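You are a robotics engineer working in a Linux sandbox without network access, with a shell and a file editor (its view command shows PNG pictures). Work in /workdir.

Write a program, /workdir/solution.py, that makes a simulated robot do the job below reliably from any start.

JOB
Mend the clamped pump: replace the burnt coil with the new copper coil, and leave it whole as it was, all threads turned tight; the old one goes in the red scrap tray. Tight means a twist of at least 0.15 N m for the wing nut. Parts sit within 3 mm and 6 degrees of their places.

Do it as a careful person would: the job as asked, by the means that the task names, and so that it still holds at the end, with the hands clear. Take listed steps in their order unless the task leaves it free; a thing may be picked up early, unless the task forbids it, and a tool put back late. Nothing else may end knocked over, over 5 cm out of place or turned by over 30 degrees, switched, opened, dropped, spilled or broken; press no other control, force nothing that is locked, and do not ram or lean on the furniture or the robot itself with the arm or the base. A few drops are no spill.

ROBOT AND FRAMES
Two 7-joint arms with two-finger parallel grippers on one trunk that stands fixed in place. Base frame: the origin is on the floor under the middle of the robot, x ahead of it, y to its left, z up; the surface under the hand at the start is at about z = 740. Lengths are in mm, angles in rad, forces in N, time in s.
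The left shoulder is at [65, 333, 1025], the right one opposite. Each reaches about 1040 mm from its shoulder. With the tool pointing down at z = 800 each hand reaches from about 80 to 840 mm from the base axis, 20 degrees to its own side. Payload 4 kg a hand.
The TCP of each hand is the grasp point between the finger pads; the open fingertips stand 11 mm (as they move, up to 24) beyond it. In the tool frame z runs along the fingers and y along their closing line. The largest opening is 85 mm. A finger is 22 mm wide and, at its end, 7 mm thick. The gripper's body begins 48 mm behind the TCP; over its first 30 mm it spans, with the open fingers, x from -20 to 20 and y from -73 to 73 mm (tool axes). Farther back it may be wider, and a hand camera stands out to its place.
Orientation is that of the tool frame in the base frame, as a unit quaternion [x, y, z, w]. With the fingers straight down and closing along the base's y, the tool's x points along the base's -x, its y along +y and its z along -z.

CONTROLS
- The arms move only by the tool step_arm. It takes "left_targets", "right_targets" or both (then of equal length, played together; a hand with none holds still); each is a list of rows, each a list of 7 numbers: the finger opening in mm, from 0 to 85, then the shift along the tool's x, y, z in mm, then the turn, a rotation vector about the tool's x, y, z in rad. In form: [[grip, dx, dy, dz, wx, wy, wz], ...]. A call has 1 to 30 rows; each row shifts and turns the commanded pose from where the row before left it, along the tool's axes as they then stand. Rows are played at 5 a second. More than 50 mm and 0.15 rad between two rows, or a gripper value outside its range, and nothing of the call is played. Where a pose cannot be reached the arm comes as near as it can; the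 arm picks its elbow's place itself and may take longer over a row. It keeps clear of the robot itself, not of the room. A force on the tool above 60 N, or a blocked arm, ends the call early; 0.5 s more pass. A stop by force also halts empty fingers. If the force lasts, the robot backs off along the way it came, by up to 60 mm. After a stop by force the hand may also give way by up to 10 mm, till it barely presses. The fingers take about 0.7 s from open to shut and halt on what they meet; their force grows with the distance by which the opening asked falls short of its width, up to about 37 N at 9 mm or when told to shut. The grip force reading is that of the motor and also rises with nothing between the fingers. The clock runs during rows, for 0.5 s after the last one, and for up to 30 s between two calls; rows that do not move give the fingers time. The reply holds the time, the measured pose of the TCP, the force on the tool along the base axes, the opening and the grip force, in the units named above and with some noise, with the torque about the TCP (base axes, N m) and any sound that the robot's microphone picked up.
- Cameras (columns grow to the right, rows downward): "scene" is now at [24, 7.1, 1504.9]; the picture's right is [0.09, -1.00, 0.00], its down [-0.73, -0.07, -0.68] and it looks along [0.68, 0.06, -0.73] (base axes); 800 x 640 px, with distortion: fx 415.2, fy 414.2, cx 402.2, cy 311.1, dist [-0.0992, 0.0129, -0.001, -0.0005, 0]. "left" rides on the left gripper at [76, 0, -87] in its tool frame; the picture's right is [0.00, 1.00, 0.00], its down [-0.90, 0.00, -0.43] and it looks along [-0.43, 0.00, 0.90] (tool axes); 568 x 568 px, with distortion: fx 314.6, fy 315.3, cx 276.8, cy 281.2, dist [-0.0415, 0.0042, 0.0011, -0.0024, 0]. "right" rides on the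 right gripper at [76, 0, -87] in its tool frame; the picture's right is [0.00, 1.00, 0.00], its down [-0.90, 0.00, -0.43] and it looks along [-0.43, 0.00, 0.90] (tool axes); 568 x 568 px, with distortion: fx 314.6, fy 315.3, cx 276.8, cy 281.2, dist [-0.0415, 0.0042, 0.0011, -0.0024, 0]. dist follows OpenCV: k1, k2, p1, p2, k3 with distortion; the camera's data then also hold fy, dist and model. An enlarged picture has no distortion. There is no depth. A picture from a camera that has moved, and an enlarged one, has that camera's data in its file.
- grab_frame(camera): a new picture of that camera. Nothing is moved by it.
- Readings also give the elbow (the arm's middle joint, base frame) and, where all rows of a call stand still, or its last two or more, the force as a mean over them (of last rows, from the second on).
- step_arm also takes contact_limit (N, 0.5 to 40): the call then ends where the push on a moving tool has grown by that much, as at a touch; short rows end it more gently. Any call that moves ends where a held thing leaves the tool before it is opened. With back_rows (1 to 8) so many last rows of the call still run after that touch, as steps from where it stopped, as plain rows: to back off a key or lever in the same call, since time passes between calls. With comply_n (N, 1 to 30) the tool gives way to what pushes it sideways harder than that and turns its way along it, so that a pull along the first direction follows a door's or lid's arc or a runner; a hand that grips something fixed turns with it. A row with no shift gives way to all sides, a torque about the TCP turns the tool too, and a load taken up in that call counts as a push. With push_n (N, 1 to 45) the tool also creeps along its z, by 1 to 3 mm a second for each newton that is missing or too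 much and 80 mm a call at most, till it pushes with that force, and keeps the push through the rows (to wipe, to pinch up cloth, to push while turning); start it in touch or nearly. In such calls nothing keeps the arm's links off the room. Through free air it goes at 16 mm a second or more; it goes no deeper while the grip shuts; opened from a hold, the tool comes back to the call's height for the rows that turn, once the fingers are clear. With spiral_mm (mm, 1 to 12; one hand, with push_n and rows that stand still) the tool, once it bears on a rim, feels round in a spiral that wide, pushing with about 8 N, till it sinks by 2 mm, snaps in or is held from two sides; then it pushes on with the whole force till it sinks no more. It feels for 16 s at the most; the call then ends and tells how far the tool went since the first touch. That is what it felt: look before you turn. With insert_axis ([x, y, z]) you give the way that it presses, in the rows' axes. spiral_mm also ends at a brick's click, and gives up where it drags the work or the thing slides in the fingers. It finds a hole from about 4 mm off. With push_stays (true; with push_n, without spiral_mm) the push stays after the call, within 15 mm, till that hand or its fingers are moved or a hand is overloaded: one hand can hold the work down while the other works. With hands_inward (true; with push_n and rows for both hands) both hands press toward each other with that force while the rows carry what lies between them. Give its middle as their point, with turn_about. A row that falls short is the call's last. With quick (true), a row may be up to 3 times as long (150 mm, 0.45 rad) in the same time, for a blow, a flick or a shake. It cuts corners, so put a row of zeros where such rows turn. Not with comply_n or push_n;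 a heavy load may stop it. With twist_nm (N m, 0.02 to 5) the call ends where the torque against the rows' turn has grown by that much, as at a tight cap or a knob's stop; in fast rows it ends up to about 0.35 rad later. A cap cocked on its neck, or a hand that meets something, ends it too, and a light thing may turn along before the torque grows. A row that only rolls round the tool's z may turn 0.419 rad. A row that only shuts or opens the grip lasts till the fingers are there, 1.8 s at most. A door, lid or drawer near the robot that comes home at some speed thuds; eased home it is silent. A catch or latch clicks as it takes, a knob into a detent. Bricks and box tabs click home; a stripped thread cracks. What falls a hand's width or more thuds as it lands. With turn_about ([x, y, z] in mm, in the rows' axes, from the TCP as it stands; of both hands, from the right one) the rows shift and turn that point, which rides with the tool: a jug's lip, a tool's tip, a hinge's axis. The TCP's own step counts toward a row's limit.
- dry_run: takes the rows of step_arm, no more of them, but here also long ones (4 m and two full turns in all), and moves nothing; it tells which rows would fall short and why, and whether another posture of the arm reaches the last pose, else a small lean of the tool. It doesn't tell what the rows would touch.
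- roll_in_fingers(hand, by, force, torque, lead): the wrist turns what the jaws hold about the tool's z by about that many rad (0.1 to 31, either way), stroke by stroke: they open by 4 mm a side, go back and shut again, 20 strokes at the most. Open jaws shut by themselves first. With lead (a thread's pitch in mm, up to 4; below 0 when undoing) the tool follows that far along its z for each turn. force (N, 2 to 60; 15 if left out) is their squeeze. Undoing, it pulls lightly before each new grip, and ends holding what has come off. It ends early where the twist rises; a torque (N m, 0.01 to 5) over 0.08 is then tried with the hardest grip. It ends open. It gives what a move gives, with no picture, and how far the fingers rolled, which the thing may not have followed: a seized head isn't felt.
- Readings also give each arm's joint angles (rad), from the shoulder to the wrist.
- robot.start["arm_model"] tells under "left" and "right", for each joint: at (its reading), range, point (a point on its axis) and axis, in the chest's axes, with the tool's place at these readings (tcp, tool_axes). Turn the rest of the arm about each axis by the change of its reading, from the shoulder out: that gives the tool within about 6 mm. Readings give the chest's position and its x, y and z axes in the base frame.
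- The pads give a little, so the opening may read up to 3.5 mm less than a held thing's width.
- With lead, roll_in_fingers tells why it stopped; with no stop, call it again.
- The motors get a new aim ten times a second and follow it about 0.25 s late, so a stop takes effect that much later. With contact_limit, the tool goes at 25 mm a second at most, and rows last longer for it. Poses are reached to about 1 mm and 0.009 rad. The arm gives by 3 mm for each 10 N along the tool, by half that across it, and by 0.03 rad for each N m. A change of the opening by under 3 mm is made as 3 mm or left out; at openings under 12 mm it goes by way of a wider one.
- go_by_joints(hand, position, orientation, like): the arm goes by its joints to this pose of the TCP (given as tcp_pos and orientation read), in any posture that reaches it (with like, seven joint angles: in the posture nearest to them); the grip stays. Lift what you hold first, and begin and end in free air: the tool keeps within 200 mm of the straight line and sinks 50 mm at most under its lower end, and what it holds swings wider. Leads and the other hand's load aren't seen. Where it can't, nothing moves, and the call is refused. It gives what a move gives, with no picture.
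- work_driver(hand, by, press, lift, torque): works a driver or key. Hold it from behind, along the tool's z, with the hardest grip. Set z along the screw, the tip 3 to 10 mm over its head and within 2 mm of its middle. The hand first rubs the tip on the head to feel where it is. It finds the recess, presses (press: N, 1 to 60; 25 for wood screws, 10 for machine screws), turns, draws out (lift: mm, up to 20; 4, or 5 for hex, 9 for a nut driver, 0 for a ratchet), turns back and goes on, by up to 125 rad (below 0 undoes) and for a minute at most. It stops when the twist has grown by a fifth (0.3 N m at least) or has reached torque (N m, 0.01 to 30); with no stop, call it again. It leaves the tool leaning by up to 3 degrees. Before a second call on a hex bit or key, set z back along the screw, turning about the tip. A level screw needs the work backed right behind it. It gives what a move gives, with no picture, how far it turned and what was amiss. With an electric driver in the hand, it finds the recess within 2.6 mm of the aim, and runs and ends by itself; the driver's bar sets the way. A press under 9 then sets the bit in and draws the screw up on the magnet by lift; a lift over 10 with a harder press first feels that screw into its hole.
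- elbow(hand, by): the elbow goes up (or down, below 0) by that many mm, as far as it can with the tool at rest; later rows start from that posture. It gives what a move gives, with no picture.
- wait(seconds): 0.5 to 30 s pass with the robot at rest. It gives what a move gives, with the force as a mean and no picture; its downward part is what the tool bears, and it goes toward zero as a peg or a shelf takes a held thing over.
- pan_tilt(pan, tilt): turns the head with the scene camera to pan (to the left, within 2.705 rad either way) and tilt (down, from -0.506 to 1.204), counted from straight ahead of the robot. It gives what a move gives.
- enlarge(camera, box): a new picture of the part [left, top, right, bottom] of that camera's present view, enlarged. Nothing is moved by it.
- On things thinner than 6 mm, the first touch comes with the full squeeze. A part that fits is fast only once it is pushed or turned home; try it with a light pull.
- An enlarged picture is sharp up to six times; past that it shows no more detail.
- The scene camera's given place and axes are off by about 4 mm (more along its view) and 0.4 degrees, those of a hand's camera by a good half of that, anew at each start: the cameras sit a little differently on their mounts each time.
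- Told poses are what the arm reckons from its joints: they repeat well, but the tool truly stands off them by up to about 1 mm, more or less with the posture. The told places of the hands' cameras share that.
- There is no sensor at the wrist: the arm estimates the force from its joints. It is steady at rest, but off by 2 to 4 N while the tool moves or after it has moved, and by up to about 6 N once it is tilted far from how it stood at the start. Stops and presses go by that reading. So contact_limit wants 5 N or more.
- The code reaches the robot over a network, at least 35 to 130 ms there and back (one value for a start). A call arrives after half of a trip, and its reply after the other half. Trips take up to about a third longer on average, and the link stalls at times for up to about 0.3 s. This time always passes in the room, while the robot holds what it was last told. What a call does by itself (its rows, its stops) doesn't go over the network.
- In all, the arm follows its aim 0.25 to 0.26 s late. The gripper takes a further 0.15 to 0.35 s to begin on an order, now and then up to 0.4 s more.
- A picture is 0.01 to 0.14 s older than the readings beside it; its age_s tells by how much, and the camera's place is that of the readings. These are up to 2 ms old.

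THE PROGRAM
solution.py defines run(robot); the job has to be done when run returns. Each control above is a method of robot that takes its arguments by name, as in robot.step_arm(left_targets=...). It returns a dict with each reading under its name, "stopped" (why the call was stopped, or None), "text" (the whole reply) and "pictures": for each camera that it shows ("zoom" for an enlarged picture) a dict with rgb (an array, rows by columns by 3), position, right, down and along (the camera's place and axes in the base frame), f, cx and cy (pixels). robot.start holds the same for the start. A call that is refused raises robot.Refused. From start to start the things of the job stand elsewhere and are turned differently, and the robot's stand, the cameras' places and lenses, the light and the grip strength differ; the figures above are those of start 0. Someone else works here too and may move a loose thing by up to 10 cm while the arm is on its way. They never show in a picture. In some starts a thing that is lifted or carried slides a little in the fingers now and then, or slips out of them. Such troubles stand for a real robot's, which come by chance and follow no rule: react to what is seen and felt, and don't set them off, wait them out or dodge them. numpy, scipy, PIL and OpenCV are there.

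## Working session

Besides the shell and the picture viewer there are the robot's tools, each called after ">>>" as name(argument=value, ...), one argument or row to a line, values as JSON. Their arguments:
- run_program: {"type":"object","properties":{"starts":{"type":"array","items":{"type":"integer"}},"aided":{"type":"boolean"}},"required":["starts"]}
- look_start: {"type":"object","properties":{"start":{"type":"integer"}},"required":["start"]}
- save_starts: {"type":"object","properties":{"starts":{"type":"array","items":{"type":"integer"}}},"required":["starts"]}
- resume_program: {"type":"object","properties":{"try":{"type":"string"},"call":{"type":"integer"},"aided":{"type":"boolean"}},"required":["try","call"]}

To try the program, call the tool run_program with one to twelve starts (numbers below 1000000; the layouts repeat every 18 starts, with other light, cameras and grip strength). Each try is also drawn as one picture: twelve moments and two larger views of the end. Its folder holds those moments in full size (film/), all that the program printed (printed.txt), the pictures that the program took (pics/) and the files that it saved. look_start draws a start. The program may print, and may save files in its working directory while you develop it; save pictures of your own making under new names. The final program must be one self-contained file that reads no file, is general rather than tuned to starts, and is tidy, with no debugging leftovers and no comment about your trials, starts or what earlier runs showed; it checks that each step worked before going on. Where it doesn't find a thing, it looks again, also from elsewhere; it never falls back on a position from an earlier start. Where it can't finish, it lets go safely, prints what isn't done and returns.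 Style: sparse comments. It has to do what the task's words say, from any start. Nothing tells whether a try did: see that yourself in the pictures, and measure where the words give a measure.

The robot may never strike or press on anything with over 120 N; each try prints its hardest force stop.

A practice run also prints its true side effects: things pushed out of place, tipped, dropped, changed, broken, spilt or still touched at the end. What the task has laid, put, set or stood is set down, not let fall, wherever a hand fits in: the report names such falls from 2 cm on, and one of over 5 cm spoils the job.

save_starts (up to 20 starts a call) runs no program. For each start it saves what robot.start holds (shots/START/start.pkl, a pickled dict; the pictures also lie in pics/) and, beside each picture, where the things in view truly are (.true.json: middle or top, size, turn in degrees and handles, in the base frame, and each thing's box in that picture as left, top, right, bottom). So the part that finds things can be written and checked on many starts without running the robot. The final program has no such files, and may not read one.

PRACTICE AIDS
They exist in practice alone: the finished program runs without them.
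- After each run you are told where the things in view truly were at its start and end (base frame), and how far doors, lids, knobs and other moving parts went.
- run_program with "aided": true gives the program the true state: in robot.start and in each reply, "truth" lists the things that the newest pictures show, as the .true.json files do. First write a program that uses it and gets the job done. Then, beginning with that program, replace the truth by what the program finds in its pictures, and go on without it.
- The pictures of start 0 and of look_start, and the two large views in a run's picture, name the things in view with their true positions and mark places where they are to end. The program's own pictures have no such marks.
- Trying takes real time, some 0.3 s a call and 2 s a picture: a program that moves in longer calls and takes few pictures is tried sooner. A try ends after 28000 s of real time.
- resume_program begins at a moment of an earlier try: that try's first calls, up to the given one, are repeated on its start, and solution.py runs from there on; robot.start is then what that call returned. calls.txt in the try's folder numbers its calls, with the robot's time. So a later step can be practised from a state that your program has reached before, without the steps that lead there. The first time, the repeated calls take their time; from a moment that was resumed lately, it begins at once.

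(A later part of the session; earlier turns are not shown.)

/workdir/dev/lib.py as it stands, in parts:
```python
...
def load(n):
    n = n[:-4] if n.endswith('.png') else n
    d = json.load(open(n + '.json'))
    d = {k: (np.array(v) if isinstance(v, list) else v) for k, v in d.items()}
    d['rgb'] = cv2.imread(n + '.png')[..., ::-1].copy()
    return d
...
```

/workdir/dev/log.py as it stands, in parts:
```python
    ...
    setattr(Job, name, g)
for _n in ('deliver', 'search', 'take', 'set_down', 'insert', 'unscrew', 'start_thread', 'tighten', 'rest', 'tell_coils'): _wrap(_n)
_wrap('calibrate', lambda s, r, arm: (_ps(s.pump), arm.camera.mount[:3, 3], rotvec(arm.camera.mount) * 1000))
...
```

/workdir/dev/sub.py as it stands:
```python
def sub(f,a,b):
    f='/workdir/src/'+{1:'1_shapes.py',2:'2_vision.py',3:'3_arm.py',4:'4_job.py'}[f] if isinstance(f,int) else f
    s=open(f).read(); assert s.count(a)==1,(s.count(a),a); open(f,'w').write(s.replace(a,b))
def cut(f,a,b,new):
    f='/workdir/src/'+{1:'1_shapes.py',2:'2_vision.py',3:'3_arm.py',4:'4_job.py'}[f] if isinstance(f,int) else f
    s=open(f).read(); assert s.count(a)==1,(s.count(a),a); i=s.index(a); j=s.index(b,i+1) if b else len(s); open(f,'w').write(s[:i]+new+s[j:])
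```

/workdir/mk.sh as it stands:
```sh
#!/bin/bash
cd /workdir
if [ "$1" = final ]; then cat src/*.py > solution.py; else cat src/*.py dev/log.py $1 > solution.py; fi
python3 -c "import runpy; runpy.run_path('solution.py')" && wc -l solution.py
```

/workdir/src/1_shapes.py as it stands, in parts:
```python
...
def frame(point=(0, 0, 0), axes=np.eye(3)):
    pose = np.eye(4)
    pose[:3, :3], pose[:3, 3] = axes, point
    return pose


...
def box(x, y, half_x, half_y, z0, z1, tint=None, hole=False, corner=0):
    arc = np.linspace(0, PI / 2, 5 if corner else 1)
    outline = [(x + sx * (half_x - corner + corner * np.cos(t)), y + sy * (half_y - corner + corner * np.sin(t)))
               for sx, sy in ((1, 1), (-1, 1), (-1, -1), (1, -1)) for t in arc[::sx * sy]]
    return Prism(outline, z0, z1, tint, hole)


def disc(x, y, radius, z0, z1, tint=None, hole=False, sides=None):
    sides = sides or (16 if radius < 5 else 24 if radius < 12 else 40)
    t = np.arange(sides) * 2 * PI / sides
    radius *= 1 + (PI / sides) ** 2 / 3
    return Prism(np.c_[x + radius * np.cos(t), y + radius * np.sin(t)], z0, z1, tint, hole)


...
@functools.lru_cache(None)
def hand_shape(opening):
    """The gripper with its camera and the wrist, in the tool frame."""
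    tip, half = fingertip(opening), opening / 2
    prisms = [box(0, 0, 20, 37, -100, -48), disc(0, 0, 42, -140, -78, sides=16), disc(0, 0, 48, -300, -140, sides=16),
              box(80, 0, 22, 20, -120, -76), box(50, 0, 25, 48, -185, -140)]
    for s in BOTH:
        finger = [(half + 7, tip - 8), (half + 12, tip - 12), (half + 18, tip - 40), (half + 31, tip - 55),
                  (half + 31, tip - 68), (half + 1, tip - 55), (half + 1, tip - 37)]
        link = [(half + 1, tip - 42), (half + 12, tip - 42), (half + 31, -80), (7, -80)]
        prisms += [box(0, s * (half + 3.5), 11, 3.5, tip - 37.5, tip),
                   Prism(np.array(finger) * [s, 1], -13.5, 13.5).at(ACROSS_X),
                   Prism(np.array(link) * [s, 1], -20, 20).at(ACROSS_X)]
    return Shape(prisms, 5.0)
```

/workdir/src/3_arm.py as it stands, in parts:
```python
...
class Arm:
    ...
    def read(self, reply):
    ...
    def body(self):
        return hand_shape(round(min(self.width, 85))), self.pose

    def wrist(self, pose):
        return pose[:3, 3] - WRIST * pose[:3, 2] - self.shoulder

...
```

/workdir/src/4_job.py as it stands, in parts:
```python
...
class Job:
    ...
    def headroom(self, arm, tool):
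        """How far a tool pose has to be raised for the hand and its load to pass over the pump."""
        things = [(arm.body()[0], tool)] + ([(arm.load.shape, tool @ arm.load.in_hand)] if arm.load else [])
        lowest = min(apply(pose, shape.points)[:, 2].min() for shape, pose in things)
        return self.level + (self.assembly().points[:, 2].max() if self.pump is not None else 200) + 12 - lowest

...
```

>>> run_program(
  starts=[9],
  aided=true,
)

```text
start 9: the program ran to its end; ended at 48 s after 36 calls; force stops 0; side effects: none; picture: runs/010_start9/film.png
truly, at the start (base frame, mm): copper coil middle [668.0, 121.0, 783.0], turned -90.0 degrees; new copper coil middle [493.0, 77.0, 759.0], turned -71.0 degrees; terminal bridge middle [668.0, 100.0, 807.0], turned -90.0 degrees; rotor housing middle [668.0, 100.0, 833.0], turned -90.0 degrees; seal ring middle [668.0, 100.0, 848.0], turned -90.0 degrees; volute cover middle [654.0, 100.0, 875.0], turned -90.0 degrees; wing nut middle [668.0, 153.0, 867.0], turned -90.0 degrees; wing nut middle [668.0, 47.0, 867.0], turned -90.0 degrees; burnt coil middle [668.0, 79.0, 783.0], turned -90.0 degrees; red scrap tray top [728.0, -120.0, 744.0], turned -90.0 degrees; thumb nut middle [576.0, 473.0, 759.0], turned -90.0 degrees; rotor middle [688.0, 410.0, 824.0], turned -90.0 degrees; thumb nut middle [576.0, 523.0, 759.0], turned -90.0 degrees; spinner cap middle [631.0, 515.0, 763.0], turned -90.0 degrees; link plug middle [688.0, 465.0, 766.0], turned -90.0 degrees
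truly, at the end (base frame, mm): copper coil middle [668.0, 121.0, 783.0], turned -90.0 degrees; new copper coil middle [493.0, 77.0, 759.0], turned -71.0 degrees; terminal bridge middle [668.0, 100.0, 807.0], turned -90.0 degrees; rotor housing middle [668.0, 100.0, 833.0], turned -90.0 degrees; seal ring middle [668.0, 100.0, 848.0], turned -90.0 degrees; volute cover middle [654.0, 100.0, 875.0], turned -90.0 degrees; wing nut middle [668.0, 153.0, 867.0], turned -90.0 degrees; wing nut middle [668.0, 47.0, 867.0], turned -90.0 degrees; burnt coil middle [668.0, 79.0, 783.0], turned -90.0 degrees; red scrap tray top [728.0, -120.0, 744.0], turned -90.0 degrees; thumb nut middle [576.0, 523.0, 759.0], turned -90.0 degrees; thumb nut middle [576.0, 473.0, 759.0], turned -90.0 degrees; thumb nut middle [576.0, 573.0, 759.0], turned -90.0 degrees
, -0., -1.]), array([ 1.,  0., -0.]))
  18   33.2   rest right
  20   34.3      match PUMP 0.00 (tint 0.00) [666.7 104.5 741.7] y0.5 l0.0 cpu 0.0
Trying again: the pump does not show as it should.
  20   34.3   plan wing nut -> 128 ('left', 'w', 3.2, 'tool', array([-0., -0., -1.]), array([ 1.,  0., -0.]))
  20   34.3   rest right
  22   35.4      match PUMP 0.00 (tint 0.00) [666.7 104.5 741.7] y0.5 l0.0 cpu 0.0
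Trying again: the pump does not show as it should.
  22   35.4   plan wing nut -> 128 ('left', 'w', 3.2, 'tool', array([-0., -0., -1.]), array([ 1.,  0., -0.]))
  22   35.4   rest right
  24   36.4      match PUMP 0.00 (tint 0.00) [666.7 104.5 741.7] y0.5 l0.0 cpu 0.0
Trying again: the pump does not show as it should.
  24   36.4   plan wing nut -> 128 ('left', 'w', 3.2, 'tool', array([-0., -0., -1.]), array([ 1.,  0., -0.]))
  24   36.4   rest right
  26   37.5      match PUMP 0.00 (tint 0.00) [666.7 104.5 741.7] y0.5 l0.0 cpu 0.1
Trying again: the pump does not show as it should.
  26   37.5   plan wing nut -> 128 ('left', 'w', 3.2, 'tool', array([-0., -0., -1.]), array([ 1.,  0., -0.]))
  26   37.5   rest right
  28   38.6      match PUMP 0.00 (tint 0.00) [666.7 104.5 741.7] y0.5 l0.0 cpu 0.0
Trying again: the pump does not show as it should.
  28   38.6   plan wing nut -> 128 ('left', 'w', 3.2, 'tool', array([-0., -0., -1.]), array([ 1.,  0., -0.]))
  28   38.6   rest right
  30   39.6      match PUMP 0.00 (tint 0.00) [666.7 104.5 741.7] y0.5 l0.0 cpu 0.0
Trying again: the pump does not show as it should.
  30   39.6   plan wing nut -> 128 ('left', 'w', 3.2, 'tool', array([-0., -0., -1.]), array([ 1.,  0., -0.]))
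  30   39.6   rest right
  32   40.7      match PUMP 0.00 (tint 0.00) [666.7 104.5 741.7] y0.5 l0.0 cpu 0.0
Trying again: the pump does not show as it should.
  32   40.7   plan wing nut -> 128 ('left', 'w', 3.2, 'tool', array([-0., -0., -1.]), array([ 1.,  0., -0.]))
  32   40.7   rest right
  34   41.8      match PUMP 0.00 (tint 0.00) [666.7 104.5 741.7] y0.5 l0.0 cpu 0.0
Trying again: the pump does not show as it should.
Stopped: the wing nut could not be brought to its place. Not done: take off the wing nut; take off the wing nut; take off the cover; take off the rotor housing; take off the terminal bridge; tell which coil is burnt; scrap the burnt coil; fit the new coil; fit the terminal bridge; fit the rotor housing; fit the cover; fit the wing nut; fit the wing nut.
  34   41.8  rest left
  36   48.4  rest right
  36   48.4  END
```

```bash
cd /workdir; for f in runs/010_start9/pics/00[5-9]_zoom.json runs/010_start9/pics/01[0-2]_zoom.json; do python3 -c "
import json,sys;d=json.load(open('$f'));print({k:v for k,v in d.items() if k in ('f','cx','cy','along','right','width','height')})"; done; python3 - <<'EOF'
exec(open('/workdir/dev/sub.py').read())
sub(1,'''def hand_shape(opening):
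    """The gripper with its camera and the wrist, in the tool frame."""''','''def hand_shape(opening, whole=True):
    """The gripper in the tool frame; whole, with its camera and the wrist."""''')
sub(1,'''    prisms = [box(0, 0, 20, 37, -100, -48), disc(0, 0, 42, -140, -78, sides=16), disc(0, 0, 48, -300, -140, sides=16),
              box(80, 0, 22, 20, -120, -76), box(50, 0, 25, 48, -185, -140)]
''','''    prisms = [box(0, 0, 20, 37, -100, -48 if whole else -58)]
    if whole:
        prisms += [disc(0, 0, 42, -140, -78, sides=16), disc(0, 0, 48, -300, -140, sides=16),
                   box(80, 0, 22, 20, -120, -76), box(50, 0, 25, 48, -185, -140)]
''')
sub(3,"return hand_shape(round(min(self.width, 85))), self.pose","return hand_shape(round(min(self.width, 85)), False), self.pose")
sub(4,"things = [(arm.body()[0], tool)] + (","things = [(hand_shape(round(min(arm.width, 85))), tool)]\n        things += (")
sub(4,"things += ([(arm.load.shape, tool @ arm.load.in_hand)] if arm.load else [])","things += [(arm.load.shape, tool @ arm.load.in_hand)] if arm.load else []")
sub('dev/log.py',"'tighten', 'rest',","'tighten',")
EOF
./mk.sh
```

```text
{'right': [-0.0948, -0.9955, 0.0], 'along': [0.6055, -0.0576, -0.7937], 'f': 351.7, 'cx': 401.3, 'cy': 308.1}
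{'right': [-0.0948, -0.9955, 0.0], 'along': [0.6055, -0.0576, -0.7937], 'f': 1057.8, 'cx': 29.4, 'cy': -219.8}
{'right': [-0.0948, -0.9955, 0.0], 'along': [0.6055, -0.0576, -0.7937], 'f': 1031.6, 'cx': -259.9, 'cy': -193.5}
{'right': [-0.0948, -0.9955, 0.0], 'along': [0.6055, -0.0576, -0.7937], 'f': 1722.6, 'cx': 697.5, 'cy': 459.6}
{'right': [-0.0948, -0.9955, 0.0], 'along': [0.6055, -0.0576, -0.7937], 'f': 351.7, 'cx': 401.3, 'cy': 308.1}
{'right': [-0.0948, -0.9955, 0.0], 'along': [0.6055, -0.0576, -0.7937], 'f': 2124.9, 'cx': 315.7, 'cy': 594.1}
{'right': [-0.0948, -0.9955, 0.0], 'along': [0.6055, -0.0576, -0.7937], 'f': 351.7, 'cx': 401.3, 'cy': 308.1}
1350 solution.py
```

>>> run_program(
  starts=[9],
  aided=true,
)

```text
start 9: the program ran to its end; ended at 899 s after 574 calls; force stops 0; side effects: pump nut is still touched; picture: runs/011_start9/film.png
truly, at the start (base frame, mm): copper coil middle [668.0, 121.0, 783.0], turned -90.0 degrees; new copper coil middle [493.0, 77.0, 759.0], turned -71.0 degrees; terminal bridge middle [668.0, 100.0, 807.0], turned -90.0 degrees; rotor housing middle [668.0, 100.0, 833.0], turned -90.0 degrees; seal ring middle [668.0, 100.0, 848.0], turned -90.0 degrees; volute cover middle [654.0, 100.0, 875.0], turned -90.0 degrees; wing nut middle [668.0, 153.0, 867.0], turned -90.0 degrees; wing nut middle [668.0, 47.0, 867.0], turned -90.0 degrees; burnt coil middle [668.0, 79.0, 783.0], turned -90.0 degrees; red scrap tray top [728.0, -120.0, 744.0], turned -90.0 degrees; thumb nut middle [576.0, 473.0, 759.0], turned -90.0 degrees; rotor middle [688.0, 410.0, 824.0], turned -90.0 degrees; thumb nut middle [576.0, 523.0, 759.0], turned -90.0 degrees; spinner cap middle [631.0, 515.0, 763.0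], turned -90.0 degrees; link plug middle [688.0, 465.0, 766.0], turned -90.0 degrees
truly, at the end (base frame, mm): copper coil middle [668.0, 121.0, 783.0], turned -90.0 degrees; new copper coil middle [668.0, 79.0, 783.0], turned 90.0 degrees; terminal bridge middle [669.0, 100.0, 807.0], turned -90.0 degrees; rotor housing middle [668.0, 100.0, 833.0], turned -91.0 degrees; seal ring middle [668.0, 100.0, 848.0], turned -90.0 degrees; volute cover middle [654.0, 99.0, 875.0], turned -90.0 degrees; wing nut middle [666.0, 173.0, 864.0], turned 174.0 degrees; wing nut middle [800.0, 3.0, 746.0], turned 37.0 degrees; burnt coil middle [728.0, -120.0, 763.0], turned -90.0 degrees; red scrap tray top [728.0, -120.0, 744.0], turned -90.0 degrees; rotor middle [688.0, 410.0, 824.0], turned -90.0 degrees; fan capacitor middle [756.0, 403.0, 767.0], turned -90.0 degrees; pump leaflet middle [936.0, 84.0, 873.0], turned -93.0 degrees; yellow wound pole middle [756.0, 455.0, 777.0], turned -90.0 degrees; link plug middle [688.0, 465.0, 766.0], turned -90.0 degrees; thumb nut middle [576.0, 473.0, 759.0], turned -90.0 degrees
thing on its way.
 560  876.5   start_thread left
 566  880.4       match NUT 0.53 (tint 0.48) [667.6 148.9 879.9] y81.6 l10.7 cpu 0.1
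 566  880.4    look_at_load left -> True slid [-26.8  -0.8 -14.2] [-0.1 23.1  0.1] [667.6 148.9 879.9] y81.6 l10.7 TRUE [671.0, 163.0] foot 859.0 y262.0 t13
 567  880.4    refit_pump left -> [667.1  99.9 739.3] y-0.2 l0.0
 572  885.4       stop: stopped in row 3 (left hand): the force on the tool changed by as much as was asked; the c  
 572  885.4    lower left 5 -> gap 15.0 off [-3.1  0.6] TRUE [667.0, 166.0] foot 853.0 y262.0 t24
 573  897.3       stop: stopped in row 5 (left hand): it sank and bears again, or is held from two sides; the comm  ['the left tool went since the first touch: [-2.7, 8.3, -14.9]']
 573  897.3    feel_in left -> gap 0.4 off [-4.2  8.9] TRUE [666.0, 174.0] foot 838.0 y264.0 t25
Trying again: a wing nut missed its stud.
Stopped: the wing nut could not be brought to its place. Not done: fit the wing nut.
 574  898.5  set_down left bench
Traceback (most recent call last):
  File "solution.py", line 1348, in run
    try: _run(_Robot(robot))
         ~~~~^^^^^^^^^^^^^^^
  File "solution.py", line 1284, in run
    job.withdraw()
    ~~~~~~~~~~~~^^
  File "solution.py", line 1271, in withdraw
    self.set_down(arm, self.spots(arm.load), 'bench')
    ~~~~~~~~~~~~~^^^^^^^^^^^^^^^^^^^^^^^^^^^^^^^^^^^^
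  File "solution.py", line 1329, in g
    try: r = f(self, *a, **k)
             ~^^^^^^^^^^^^^^^
  File "solution.py", line 1087, in set_down
    goal = self.aim(arm, goals)
  File "solution.py", line 1082, in aim
    raise Mishap(f'the {part.name} cannot be brought to its place in this grip')
<run_path>.Mishap: the wing nut cannot be brought to its place in this grip
Traceback (most recent call last):
  File "solution.py", line 1348, in run
    try: _run(_Robot(robot))
         ~~~~^^^^^^^^^^^^^^^
  File "solution.py", line 1284, in run
    job.withdraw()
    ~~~~~~~~~~~~^^
  File "solution.py", line 1271, in withdraw
    self.set_down(arm, self.spots(arm.load), 'bench')
    ~~~~~~~~~~~~~^^^^^^^^^^^^^^^^^^^^^^^^^^^^^^^^^^^^
  File "solution.py", line 1329, in g
    try: r = f(self, *a, **k)
             ~^^^^^^^^^^^^^^^
  File "solution.py", line 1087, in set_down
    goal = self.aim(arm, goals)
  File "solution.py", line 1082, in aim
    raise Mishap(f'the {part.name} cannot be brought to its place in this grip')
<run_path>.Mishap: the wing nut cannot be brought to its place in this grip

 574  898.5  END
```

```bash
cd /workdir; cat > dev/lg.sh <<'EOF'
#!/bin/bash
sed -e 's/stop: stopped in row [0-9]* (\(left\|right\) hand): /stop: /' -e 's/the force on the tool changed by as much as was asked.*/contact/' -e 's/it sank and bears again, or is held from two sides; the comm[a-z]*/sank/' -e 's/the \(left\|right\) tool went since the first touch//' -e 's/ cpu [0-9.]*//' -e 's/array//g' -e 's/  */ /g' /workdir/runs/$1*/printed.txt | cut -c1-190
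EOF
chmod +x dev/lg.sh; dev/lg.sh 011 | awk 'NR<=48 || NR>=100' | head -235
```

```text
 4 16.1 match PUMP 0.05 (tint 0.51) [ 180.8 -217.4 739.9] y172.4 l0.0
 5 16.1 match PUMP 0.05 (tint 0.45) [ 107.9 -353.2 739.7] y-103.1 l0.0
 6 16.1 match PUMP 0.80 (tint 0.94) [666.7 104.5 741.7] y0.5 l0.0
 8 16.1 match TRAY 0.86 (tint 0.89) [ 730.3 -116. 740. ] y90.4 l0.0
 10 16.1 match COIL 0.81 (tint 0.80) [491.8 80.3 740. ] y19.7 l0.0
 11 16.1 deliver wing nut bench
 11 16.1 plan wing nut -> 128 ('left', 'w', 3.2, 'tool', ([-0., -0., -1.]), ([ 1., 0., -0.]))
 16 31.8 match PUMP 0.73 (tint 0.92) [668.7 100.7 737.7] y-0.1 l0.1
 19 36.3 match PUMP 0.65 (tint 0.95) [665.9 102.2 737.6] y-0.2 l0.1
 22 40.6 match PUMP 0.73 (tint 0.93) [665.3 98.9 737.3] y-0.3 l0.1
 25 43.6 match PUMP 0.72 (tint 0.95) [666.3 97.5 738. ] y-0.1 l0.1
 25 43.6 calibrate left -> [666.8 100.3 739.3] y-0.2 l0.0 [ 1.2 -0.9 -2.5] [-1.7 0.5 -0.6]
 25 43.6 take left wing nut
 28 50.4 refit_pump left wing nut -> [667.2 100.4 739.3] y-0.2 l0.0
 29 50.4 match NUT 0.81 (tint 0.97) [666.7 47.1 857. ] y0.7 l0.1
 29 50.4 look left wing nut -> True [666.7 47.1 857. ] y0.7 l0.1 TRUE [668.0, 47.0] foot 858.0 y0.0 t0
 29 50.4 unscrew left wing nut
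 33 58.8 shut_on left wing nut -> 3.2 [666.8 47.2 893. ] j [ 0.2 1.2 -1. 0.7 0.9 1.6 2.4] TRUE [668.0, 47.0] foot 858.0 y1.0 t0
 34 63.4 turn_nut left -4.3933368429874955 0.3 -> 0.70 w 3.2 Mz -0.08 [668.6 48.6 894. ] TRUE [668.0, 47.0] foot 859.0 y253.0 t0
 39 71.9 shut_on left wing nut -> 3.2 [667.7 48.2 894. ] j [ 0.2 1.1 -0.7 0.7 0.6 1.5 1.2] TRUE [668.0, 47.0] foot 859.0 y253.0 t0
 40 75.1 turn_nut left -3.129784750169837 0.3 -> 1.20 w 3.2 Mz -0.06 [667.7 47.2 895.1] TRUE [668.0, 47.0] foot 859.0 y72.0 t0
 44 82.7 shut_on left wing nut -> 3.2 [667.8 47.8 893.5] j [ 0.2 1.1 -0.7 0.7 0.6 1.5 1.2] TRUE [668.0, 47.0] foot 859.0 y72.0 t0
 45 86.1 turn_nut left -3.1467178731698624 0.3 -> 1.70 w 3.2 Mz -0.16 [668.2 47.4 894.4] TRUE [668.0, 47.0] foot 860.0 y252.0 t0
 49 94.3 shut_on left wing nut -> 3.2 [667.6 47.3 894.1] j [ 0.2 1.1 -0.7 0.7 0.6 1.5 1.2] TRUE [668.0, 47.0] foot 860.0 y253.0 t0
 50 97.6 turn_nut left -3.1411795830188565 0.3 -> 2.20 w 3.2 Mz -0.16 [668.3 47.9 894.9] TRUE [668.0, 47.0] foot 860.0 y73.0 t0
 58 109.1 shut_on left wing nut -> 3.2 [668. 48.1 895. ] j [ 0.2 1.1 -0.8 0.7 0.7 1.5 1.2] TRUE [668.0, 47.0] foot 860.0 y73.0 t0
 59 112.4 turn_nut left -3.1295359366544804 0.3 -> 2.70 w 3.2 Mz -0.10 [667.9 46.9 895.9] TRUE [668.0, 47.0] foot 861.0 y252.0 t0
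 66 122.4 shut_on left wing nut -> 3.2 [668.1 48.5 895.4] j [ 0.2 1.1 -0.8 0.7 0.7 1.5 1.2] TRUE [668.0, 47.0] foot 861.0 y253.0 t0
 67 125.7 turn_nut left -3.142195190500844 0.3 -> 3.20 w 3.2 Mz -0.01 [667.8 47.1 896.5] TRUE [668.0, 47.0] foot 861.0 y73.0 t0
 68 126.9 comes_off left -> False [667.8 47. 896.5]
 75 137.3 shut_on left wing nut -> 3.2 [668. 48. 894.8] j [ 0.3 1.1 -0.7 0.7 0.6 1.5 1.2] TRUE [668.0, 47.0] foot 861.0 y73.0 t0
 76 140.7 turn_nut left -3.142601091652362 0.3 -> 3.70 w 3.2 Mz 0.02 [668. 46.9 895.9] TRUE [668.0, 47.0] foot 862.0 y252.0 t0
 77 141.8 comes_off left -> False [668. 46.9 896. ]
 82 150.3 shut_on left wing nut -> 3.2 [668. 47.6 896.7] j [ 0.2 1.1 -0.7 0.6 0.6 1.5 1.2] TRUE [668.0, 47.0] foot 862.0 y253.0 t0
 83 153.6 turn_nut left -3.1421590024690262 0.3 -> 4.20 w 3.2 Mz -0.16 [668.1 47.3 897.7] TRUE [668.0, 47.0] foot 862.0 y72.0 t0
 84 154.8 comes_off left -> False [668.1 47.3 897.8]
 89 163.1 shut_on left wing nut -> 3.2 [667.6 47.6 897.1] j [ 0.3 1.1 -0.7 0.7 0.6 1.5 1.2] TRUE [668.0, 47.0] foot 862.0 y73.0 t0
 90 166.5 turn_nut left -3.142190445488754 0.3 -> 4.70 w 3.2 Mz -0.26 [667.9 47.4 897.6] TRUE [668.0, 47.0] foot 863.0 y253.0 t0
 91 167.7 comes_off left -> False [667.9 47.3 897.7]
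 97 177.3 shut_on left wing nut -> 3.2 [668. 47.7 897.6] j [ 0.2 1.1 -0.7 0.7 0.6 1.5 1.2] TRUE [668.0, 47.0] foot 863.0 y253.0 t0
 98 180.7 turn_nut left -3.140887045837564 0.3 -> 5.20 w 3.2 Mz 0.07 [668. 47.2 898.8] TRUE [668.0, 47.0] foot 863.0 y72.0 t0
 99 181.8 comes_off left -> False [668. 47.2 898.8]
 105 191.6 shut_on left wing nut -> 3.2 [668. 47.8 897.5] j [ 0.3 1.1 -0.7 0.6 0.6 1.5 1.2] TRUE [668.0, 47.0] foot 863.0 y72.0 t0
 106 195.0 turn_nut left -3.146568311881126 0.3 -> 5.70 w 3.2 Mz -0.15 [668.1 47.4 898.6] TRUE [668.0, 47.0] foot 864.0 y253.0 t0
 107 196.2 comes_off left -> False [668. 47.3 898.7]
 112 204.9 shut_on left wing nut -> 3.2 [667.9 48. 899.3] j [ 0.2 1.1 -0.7 0.6 0.6 1.5 1.2] TRUE [668.0, 47.0] foot 864.0 y253.0 t0
 113 208.2 turn_nut left -3.1412110152804145 0.3 -> 6.20 w 3.2 Mz 0.02 [668.4 46.9 900.1] TRUE [668.0, 47.0] foot 864.0 y73.0 t1
 114 209.3 comes_off left -> True [668.2 46.8 903.1]
 215 382.9 shut_on left wing nut -> 3.2 [667.6 153.4 898.8] j [-0.1 1.1 -1. 0.9 0.9 1.5 1. ] TRUE [668.0, 153.0] foot 864.0 y261.0 t0
 216 386.1 turn_nut left -3.1411563591732454 0.3 -> 6.22 w 3.2 Mz -0.01 [668.2 153.4 899.7] TRUE [668.0, 153.0] foot 864.0 y81.0 t1
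 217 387.2 comes_off left -> True [667.8 153.3 902.7]
 218 388.4 set_down left bench
 222 398.1 match NUT 0.26 (tint 0.13) [563.9 235.2 768.4] y43.8 l2.0
 222 398.1 look_at_load left -> False slid [0. 0. 0.] [0. 0. 0.] [557.1 227.6 765. ] y44.7 l0.2 TRUE [558.0, 227.0] foot 765.0 y225.0 t0
 224 401.4 stop: contact
 224 401.4 lower left 5 -> gap 0.4 off [ 0. -0.] TRUE [558.0, 227.0] foot 740.0 y225.0 t1
 226 404.2 let_go left bench -> Mz -0.12
 227 404.2 match NUT 0.85 (tint 0.67) [556.9 227.5 739.3] y44.2 l0.0
 227 404.2 look left wing nut -> True [556.9 227.5 739.3] y44.2 l0.0 TRUE [558.0, 227.0] foot 740.0 y225.0 t0
 227 404.2 deliver cover bench
 227 404.2 plan cover -> 104 ('left', 'w', 28, 'tool', ([ 0., 0., -1.]), ([-0., -1., 0.]))
 227 404.2 take left cover
 231 409.9 refit_pump left cover -> [666.8 100.4 739.3] y-0.3 l0.0
 232 409.9 match COVER 0.76 (tint 0.93) [667. 100.6 851.5] y-0.2 l0.1
 232 409.9 look left cover -> True [667. 100.6 851.5] y-0.2 l0.1 TRUE [654.0, 100.0] foot 852.0 y0.0 t0
 235 416.9 shut_on left cover -> 28.0 [667.1 100. 901.1] j [ 0.5 0.9 0.3 0.8 -0.2 1.4 1.3] TRUE [653.0, 100.0] foot 851.0 y0.0 t1
 236 418.4 set_down left bench
 239 422.8 match COVER 0.67 (tint 0.78) [432.1 208.8 764.9] y-0.5 l0.7
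 239 422.8 look_at_load left -> True slid [-0.8 0.9 -0.9] [ 0.6 -0.2 0.1] [432.1 208.8 764.9] y-0.5 l0.7 TRUE [419.0, 208.0] foot 764.0 y0.0 t1
 241 426.2 stop: contact
 241 426.2 lower left 5 -> gap 0.9 off [-0.3 -0.7] TRUE [419.0, 206.0] foot 740.0 y0.0 t0
 243 428.9 let_go left bench -> Mz -0.18
 244 428.9 match COVER 0.78 (tint 0.90) [432.4 207.2 739.4] y-0.6 l0.0
 244 428.9 look left cover -> True [432.4 207.2 739.4] y-0.6 l0.0 TRUE [420.0, 206.0] foot 740.0 y0.0 t0
 244 428.9 deliver rotor housing bench
 244 428.9 plan rotor housing -> 56 ('left', 'w', 56, 'tool', ([ 0., 0., -1.]), ([-0., -1., 0.]))
 244 428.9 take left rotor housing
 248 433.8 refit_pump left rotor housing -> [667.4 100.8 739.3] y-0.3 l0.0
 249 433.8 match HOUSING 0.79 (tint 0.88) [667. 100.6 812. ] y0.0 l0.0
 249 433.8 look left rotor housing -> True [667. 100.6 812. ] y0.0 l0.0 TRUE [668.0, 100.0] foot 813.0 y0.0 t0
 253 440.8 shut_on left rotor housing -> 56.0 [667.2 100.7 849.6] j [ 0.5 1. 0.3 0.9 -0.2 1.3 1.3] TRUE [667.0, 100.0] foot 813.0 y0.0 t0
 254 444.0 set_down left bench
 257 448.5 match HOUSING 0.65 (tint 0.93) [448.8 -48.9 764. ] y-0.4 l0.4
 257 448.5 look_at_load left -> True slid [-0.7 1. -0.4] [-0.2 -0. 0.1] [448.8 -48.9 764. ] y-0.4 l0.4 TRUE [450.0, -50.0] foot 764.0 y0.0 t1
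 259 452.1 stop: contact
 259 452.1 lower left 5 -> gap -0.2 off [ 0.8 -0.1] TRUE [452.0, -52.0] foot 740.0 y0.0 t0
 261 454.9 let_go left bench -> Mz -0.09
 262 454.9 match HOUSING 0.77 (tint 0.86) [450.7 -50.6 739.2] y-0.4 l0.0
 262 454.9 look left rotor housing -> True [450.7 -50.6 739.2] y-0.4 l0.0 TRUE [452.0, -52.0] foot 740.0 y0.0 t0
 262 454.9 deliver terminal bridge bench
 262 454.9 plan terminal bridge -> 64 ('left', 'w', 34, 'tool', ([ 0., 0., -1.]), ([-0., -1., 0.]))
 262 454.9 take left terminal bridge
 266 459.7 refit_pump left terminal bridge -> [667.6 101.3 739.3] y-0.2 l0.0
 267 459.7 match BRIDGE 0.85 (tint 0.97) [667.2 100.5 801.7] y-0.2 l0.1
 267 459.7 look left terminal bridge -> True [667.2 100.5 801.7] y-0.2 l0.1 TRUE [668.0, 100.0] foot 802.0 y0.0 t0
 271 466.7 shut_on left terminal bridge -> 33.9 [667.5 101.2 826.6] j [ 0.5 1. 0.2 0.9 -0.2 1.2 1.3] TRUE [667.0, 100.0] foot 802.0 y0.0 t0
 272 470.3 set_down left bench
 275 474.1 match BRIDGE 0.81 (tint 0.86) [630.5 297.8 762.7] y-0.5 l0.2
 275 474.1 look_at_load left -> True slid [0. 0.5 0.5] [-0.2 -0.2 0.1] [630.5 297.8 762.7] y-0.5 l0.2 TRUE [631.0, 296.0] foot 763.0 y0.0 t0
 277 477.5 stop: contact
 277 477.5 lower left 5 -> gap 0.1 off [-0.6 0.2] TRUE [630.0, 296.0] foot 740.0 y0.0 t0
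 279 480.4 let_go left bench -> Mz -0.09
 280 480.4 match BRIDGE 0.85 (tint 0.83) [628.6 297.5 739.3] y-0.5 l0.0
 280 480.4 look left terminal bridge -> True [628.6 297.5 739.3] y-0.5 l0.0 TRUE [630.0, 296.0] foot 740.0 y0.0 t0
 280 480.4 tell_coils
 283 484.2 deliver burnt coil tray
 283 484.2 plan burnt coil -> 108 None
 283 484.2 plan burnt coil -> 96 ('left', 'w', 38, 'tool', ([ 0., 0., -1.]), ([-0., -1., 0.]))
 283 484.2 take left burnt coil
 286 488.0 refit_pump left burnt coil -> [667. 100.4 739.3] y-0.2 l0.0
 287 488.0 match BURNT_COIL 0.74 (tint 0.98) [667. 79.9 763.3] y-0.3 l0.2
 287 488.0 look left burnt coil -> True [667. 79.9 763.3] y-0.3 l0.2 TRUE [668.0, 79.0] foot 764.0 y0.0 t0
 290 494.2 shut_on left burnt coil -> 38.1 [667.3 80.2 800.3] j [ 0.5 1.1 0.3 0.9 -0.3 1.2 1.3] TRUE [668.0, 79.0] foot 764.0 y0.0 t0
 291 499.4 set_down left bench
 295 504.3 match BURNT_COIL 0.85 (tint 0.99) [ 571.7 -121.3 763.4] y-0.4 l0.3
 295 504.3 look_at_load left -> True slid [-0.4 0.6 0.6] [-0.2 0. 0.1] [ 571.7 -121.3 763.4] y-0.4 l0.3 TRUE [572.0, -123.0] foot 765.0 y0.0 t0
 297 507.8 stop: contact
 297 507.8 lower left 5 -> gap -0.6 off [ 1.1 -0.1] TRUE [574.0, -124.0] foot 740.0 y0.0 t0
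 299 510.5 let_go left bench -> Mz -0.04
 300 510.5 match BURNT_COIL 0.80 (tint 0.99) [ 573.4 -123.4 739.2] y-0.4 l0.0
 300 510.5 look left burnt coil -> True [ 573.4 -123.4 739.2] y-0.4 l0.0 TRUE [574.0, -124.0] foot 740.0 y0.0 t0
 300 510.5 plan burnt coil -> 108 ('left', 'w', 34, 'tool', ([ 0.4, -0. , -0.9]), ([ 0.9, -0. , 0.4]))
 300 510.5 take left burnt coil
 305 518.0 match BURNT_COIL 0.90 (tint 0.99) [ 572.8 -123.3 739.3] y-0.3 l0.0
 305 518.0 look left burnt coil -> True [ 572.8 -123.3 739.3] y-0.3 l0.0 TRUE [574.0, -124.0] foot 740.0 y0.0 t0
 310 525.5 shut_on left burnt coil -> 33.9 [ 566. -123.9 775.6] j [ 1.2 1.1 0.7 1.3 -0.5 0.7 -0.6] TRUE [574.0, -125.0] foot 740.0 y0.0 t0
 311 526.9 set_down left tray
 315 531.9 match BURNT_COIL 0.83 (tint 0.91) [ 729.6 -117. 804.7] y-29.7 l0.5
 315 531.9 look_at_load left -> True slid [0.6 0.6 0.1] [ 0.3 -0.6 0.3] [ 729.6 -117. 804.7] y-29.7 l0.5 TRUE [730.0, -118.0] foot 805.0 y-30.0 t0
 316 531.9 match TRAY 0.90 (tint 0.96) [ 727.8 -118.9 739.2] y89.8 l0.0
 316 531.9 look left scrap tray -> True [ 727.8 -118.9 739.2] y89.8 l0.0 TRUE [728.0, -120.0] foot 740.0 y0.0 t0
 321 540.6 lower left 5 -> gap 0.2 off [ 0.1 -0.2] TRUE [728.0, -120.0] foot 744.0 y0.0 t0
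 323 544.0 let_go left tray -> Mz -0.14
 324 544.0 match BURNT_COIL 0.91 (tint 0.98) [ 728.1 -119.2 743.3] y-0.2 l0.0
 324 544.0 look left burnt coil -> True [ 728.1 -119.2 743.3] y-0.2 l0.0 TRUE [728.0, -120.0] foot 744.0 y0.0 t0
 324 544.0 deliver new coil seat
 324 544.0 plan new coil -> 2 ('left', 'w', 38, 'tool', ([ 0., -0., -1.]), ([ 0.3, -0.9, 0. ]))
 324 544.0 take left new coil
 329 550.8 match COIL 0.81 (tint 0.79) [491.6 78.2 739.3] y19.0 l0.0
 329 550.8 look left new coil -> True [491.6 78.2 739.3] y19.0 l0.0 TRUE [493.0, 77.0] foot 740.0 y19.0 t0
 334 558.9 shut_on left new coil -> 38.1 [491.9 77.7 776.9] j [ 0.7 0.8 0.2 1.7 -0.3 0.7 0.9] TRUE [492.0, 77.0] foot 740.0 y19.0 t0
 335 560.3 insert left
 338 566.4 match COIL 0.88 (tint 0.76) [666.4 78.2 877.1] y179.7 l0.8
 338 566.4 look_at_load left -> True slid [-0.9 -0.7 0.6] [-0.2 -0.7 0.3] [666.4 78.2 877.1] y179.7 l0.8 TRUE [667.0, 78.0] foot 878.0 y180.0 t1
 339 566.4 refit_pump left -> [667.4 100.3 739.3] y-0.2 l0.0
 344 578.3 stop: contact
 344 578.3 lower left 6 -> gap 0.1 off [-0.3 0.3] TRUE [668.0, 79.0] foot 764.0 y180.0 t0
 346 581.4 let_go left seat -> Mz -0.27
 347 581.4 refit_pump left new coil -> [667.5 100.4 739.3] y-0.2 l0.0
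 348 581.4 match COIL 0.83 (tint 0.85) [667.1 79.7 763.8] y-0.2 l0.0
 348 581.4 look left new coil -> True [667.1 79.7 763.8] y-0.2 l0.0 TRUE [668.0, 79.0] foot 764.0 y180.0 t0
 348 581.4 deliver terminal bridge seat
 348 581.4 plan terminal bridge -> 1 ('left', 'w', 34, 'tool', ([-0., -0., -1.]), ([-0., -1., 0.]))
 351 589.5 take left terminal bridge
 354 593.0 match BRIDGE 0.86 (tint 0.83) [628.6 297. 739.3] y-0.6 l0.0
 354 593.0 look left terminal bridge -> True [628.6 297. 739.3] y-0.6 l0.0 TRUE [630.0, 296.0] foot 740.0 y0.0 t0
 362 603.4 shut_on left terminal bridge -> 33.9 [629.1 296.8 763.8] j [-0.1 0.9 -0.2 1.4 0.2 0.9 1.4] TRUE [630.0, 296.0] foot 740.0 y0.0 t0
 363 604.7 insert left
 366 608.6 match BRIDGE 0.79 (tint 0.87) [665.9 101.4 877.9] y-0.6 l0.2
 366 608.6 look_at_load left -> True slid [-0.8 0.6 -0.4] [-0.3 -0.2 0.2] [665.9 101.4 877.9] y-0.6 l0.2 TRUE [667.0, 100.0] foot 879.0 y0.0 t0
 367 608.6 refit_pump left -> [667. 101.1 739.3] y-0.2 l0.0
 370 616.0 stop: contact
 370 616.0 lower left 6 -> gap 0.1 off [ 0.1 -0.4] TRUE [669.0, 100.0] foot 802.0 y0.0 t0
 372 618.8 let_go left seat -> Mz -0.09
 373 618.8 refit_pump left terminal bridge -> [667.2 100.7 739.3] y-0.3 l0.0
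 374 618.8 match BRIDGE 0.82 (tint 0.97) [667.7 100.7 801.4] y-0.1 l0.1
 374 618.8 look left terminal bridge -> True [667.7 100.7 801.4] y-0.1 l0.1 TRUE [669.0, 100.0] foot 802.0 y0.0 t0
 374 618.8 deliver rotor housing seat
 374 618.8 plan rotor housing -> 1 ('left', 'w', 56, 'tool', ([-0., -0., -1.]), ([-0., -1., 0.]))
 374 618.8 take left rotor housing
 378 623.4 match HOUSING 0.81 (tint 0.86) [450.3 -50.4 739.3] y-0.6 l0.0
 378 623.4 look left rotor housing -> True [450.3 -50.4 739.3] y-0.6 l0.0 TRUE [452.0, -52.0] foot 740.0 y0.0 t0
 384 632.2 shut_on left rotor housing -> 56.0 [450.3 -50.8 778.2] j [ 0.6 0.9 -0.2 1.5 0.2 0.8 0.6] TRUE [450.0, -52.0] foot 740.0 y0.0 t0
 385 633.5 insert left
 388 637.9 match HOUSING 0.63 (tint 0.93) [666.9 100.8 876.6] y-0.5 l0.1
 388 637.9 look_at_load left -> True slid [-0.9 0.8 1.1] [ 0.1 -0.2 -0.3] [666.9 100.8 876.6] y-0.5 l0.1 TRUE [668.0, 100.0] foot 877.0 y0.0 t0
 389 637.9 refit_pump left -> [666.8 101.2 739.3] y-0.3 l0.0
 394 646.9 stop: contact
 394 646.9 lower left 6 -> gap -0.5 off [ 0.5 -0. ] TRUE [668.0, 100.0] foot 813.0 y0.0 t0
 396 649.7 let_go left seat -> Mz -0.06
 397 649.7 refit_pump left rotor housing -> [666.7 100.9 739.3] y-0.3 l0.0
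 398 649.7 match HOUSING 0.74 (tint 0.88) [667.4 100.7 812.2] y-0.5 l0.2
 398 649.7 look left rotor housing -> True [667.4 100.7 812.2] y-0.5 l0.2 TRUE [668.0, 100.0] foot 813.0 y0.0 t0
 398 649.7 deliver cover seat
 398 649.7 plan cover -> 1 ('left', 'w', 28, 'tool', ([-0., 0., -1.]), ([ 1., -0., -0.]))
 398 649.7 take left cover
 402 655.0 match COVER 0.72 (tint 0.91) [431.7 206.9 739.3] y-0.6 l0.0
 402 655.0 look left cover -> True [431.7 206.9 739.3] y-0.6 l0.0 TRUE [420.0, 206.0] foot 740.0 y0.0 t0
 408 663.1 shut_on left cover -> 28.0 [431.3 207.1 789.8] j [ 0.4 0.6 0.1 2. -0.1 0.5 -0.2] TRUE [419.0, 206.0] foot 740.0 y0.0 t0
 409 664.5 insert left
 412 669.0 match COVER 0.65 (tint 0.91) [667.3 100.4 876.5] y-0.6 l0.2
 412 669.0 look_at_load left -> True slid [0.1 0.4 1.1] [0.1 0.2 0. ] [667.3 100.4 876.5] y-0.6 l0.2 TRUE [655.0, 100.0] foot 877.0 y0.0 t0
 413 669.0 refit_pump left -> [667.1 100.5 739.3] y-0.3 l0.0
 418 675.4 lower left 6 -> gap -0.7 off [-0.2 -0.1] TRUE [655.0, 100.0] foot 852.0 y0.0 t1
 420 678.5 let_go left seat -> Mz -0.06
 421 678.5 refit_pump left cover -> [667. 100.6 739.3] y-0.3 l0.0
 422 678.5 match COVER 0.73 (tint 0.92) [667.7 100.5 851.2] y-0.2 l0.2
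 422 678.5 look left cover -> True [667.7 100.5 851.2] y-0.2 l0.2 TRUE [655.0, 100.0] foot 852.0 y0.0 t0
 422 678.5 deliver wing nut seat
 422 678.5 plan wing nut -> 8 ('left', 'w', 3.2, 'tool', ([-0., -0., -1.]), ([ 1., 0., -0.]))
 422 678.5 take left wing nut
 426 683.4 match NUT 0.69 (tint 0.80) [723.2 262.3 739.2] y0.2 l0.0
 426 683.4 look left wing nut -> True [723.2 262.3 739.2] y0.2 l0.0 TRUE [724.0, 261.0] foot 740.0 y1.0 t0
 431 690.6 shut_on left wing nut -> 3.2 [722.7 262.3 775. ] j [ 0.1 1.1 0.1 0.9 -0.1 1.1 -0.1] TRUE [724.0, 261.0] foot 740.0 y0.0 t0
 432 692.0 start_thread left
 436 697.2 match NUT 0.54 (tint 0.44) [666.6 48.3 881.2] y71.1 l8.4
 436 697.2 look_at_load left -> True slid [ 7.1 -0.5 -4.2] [-0.1 -8.3 1.1] [666.6 48.3 881.2] y71.1 l8.4 TRUE [667.0, 46.0] foot 877.0 y72.0 t0
 437 697.2 refit_pump left -> [668.1 100.6 739.3] y-0.2 l0.0
 442 702.7 stop: contact
 442 702.7 lower left 5 -> gap 7.2 off [ 0.3 -0.2] TRUE [668.0, 44.0] foot 864.0 y74.0 t8
 443 709.8 stop: sank [': [-1.4, 2.0, -1.6]']
 443 709.8 feel_in left -> gap 5.4 off [-0.4 1.2] TRUE [668.0, 46.0] foot 863.0 y74.0 t7
Trying again: a wing nut missed its stud.
 444 710.9 start_thread left
 446 711.7 match NUT 0.38 (tint 0.24) [663.5 37.1 882.6] y72.1 l17.7
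 446 711.7 look_at_load left -> True slid [ 7.1 -1. -9.3] [ -0.1 -25.9 0.2] [663.5 37.1 882.6] y72.1 l17.7 TRUE [667.0, 45.0] foot 870.0 y72.0 t7
 447 711.7 refit_pump left -> [668.3 101.2 739.3] y-0.2 l0.0
 452 716.9 stop: contact
 452 716.9 lower left 5 -> gap 11.4 off [0.6 0.3] TRUE [673.0, 57.0] foot 861.0 y71.0 t25
 453 723.7 stop: sank [': [3.8, 5.5, -7.4]']
 453 723.7 feel_in left -> gap 4.1 off [5. 5.9] TRUE [677.0, 63.0] foot 854.0 y71.0 t25
Trying again: a wing nut missed its stud.
 454 724.9 start_thread left
 456 725.6 match NUT 0.22 (tint 0.13) [669.1 51.1 884.4] y72.1 l11.1
 456 725.6 look_at_load left -> False slid [ 7.1 -1. -9.3] [ -0.1 -25.9 0.2] [667.9 48.4 875.8] y71.9 l0.3 TRUE [672.0, 57.0] foot 862.0 y72.0 t25
Trying again: the wing nut does not show well in the fingers.
 456 725.6 start_thread left
 457 725.6 match NUT 0.26 (tint 0.17) [668.9 50.8 880.8] y71.7 l11.2
 457 725.6 look_at_load left -> False slid [ 7.1 -1. -9.3] [ -0.1 -25.9 0.2] [667.9 48.4 875.8] y71.9 l0.3 TRUE [672.0, 57.0] foot 862.0 y72.0 t25
Trying again: the wing nut does not show well in the fingers.
 457 725.6 start_thread left
 458 725.6 match NUT 0.31 (tint 0.13) [668.9 50.5 867.3] y72.1 l17.8
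 458 725.6 look_at_load left -> False slid [ 7.1 -1. -9.3] [ -0.1 -25.9 0.2] [667.9 48.4 875.8] y71.9 l0.3 TRUE [672.0, 57.0] foot 862.0 y72.0 t25
Trying again: the wing nut does not show well in the fingers.
 458 725.6 start_thread left
```

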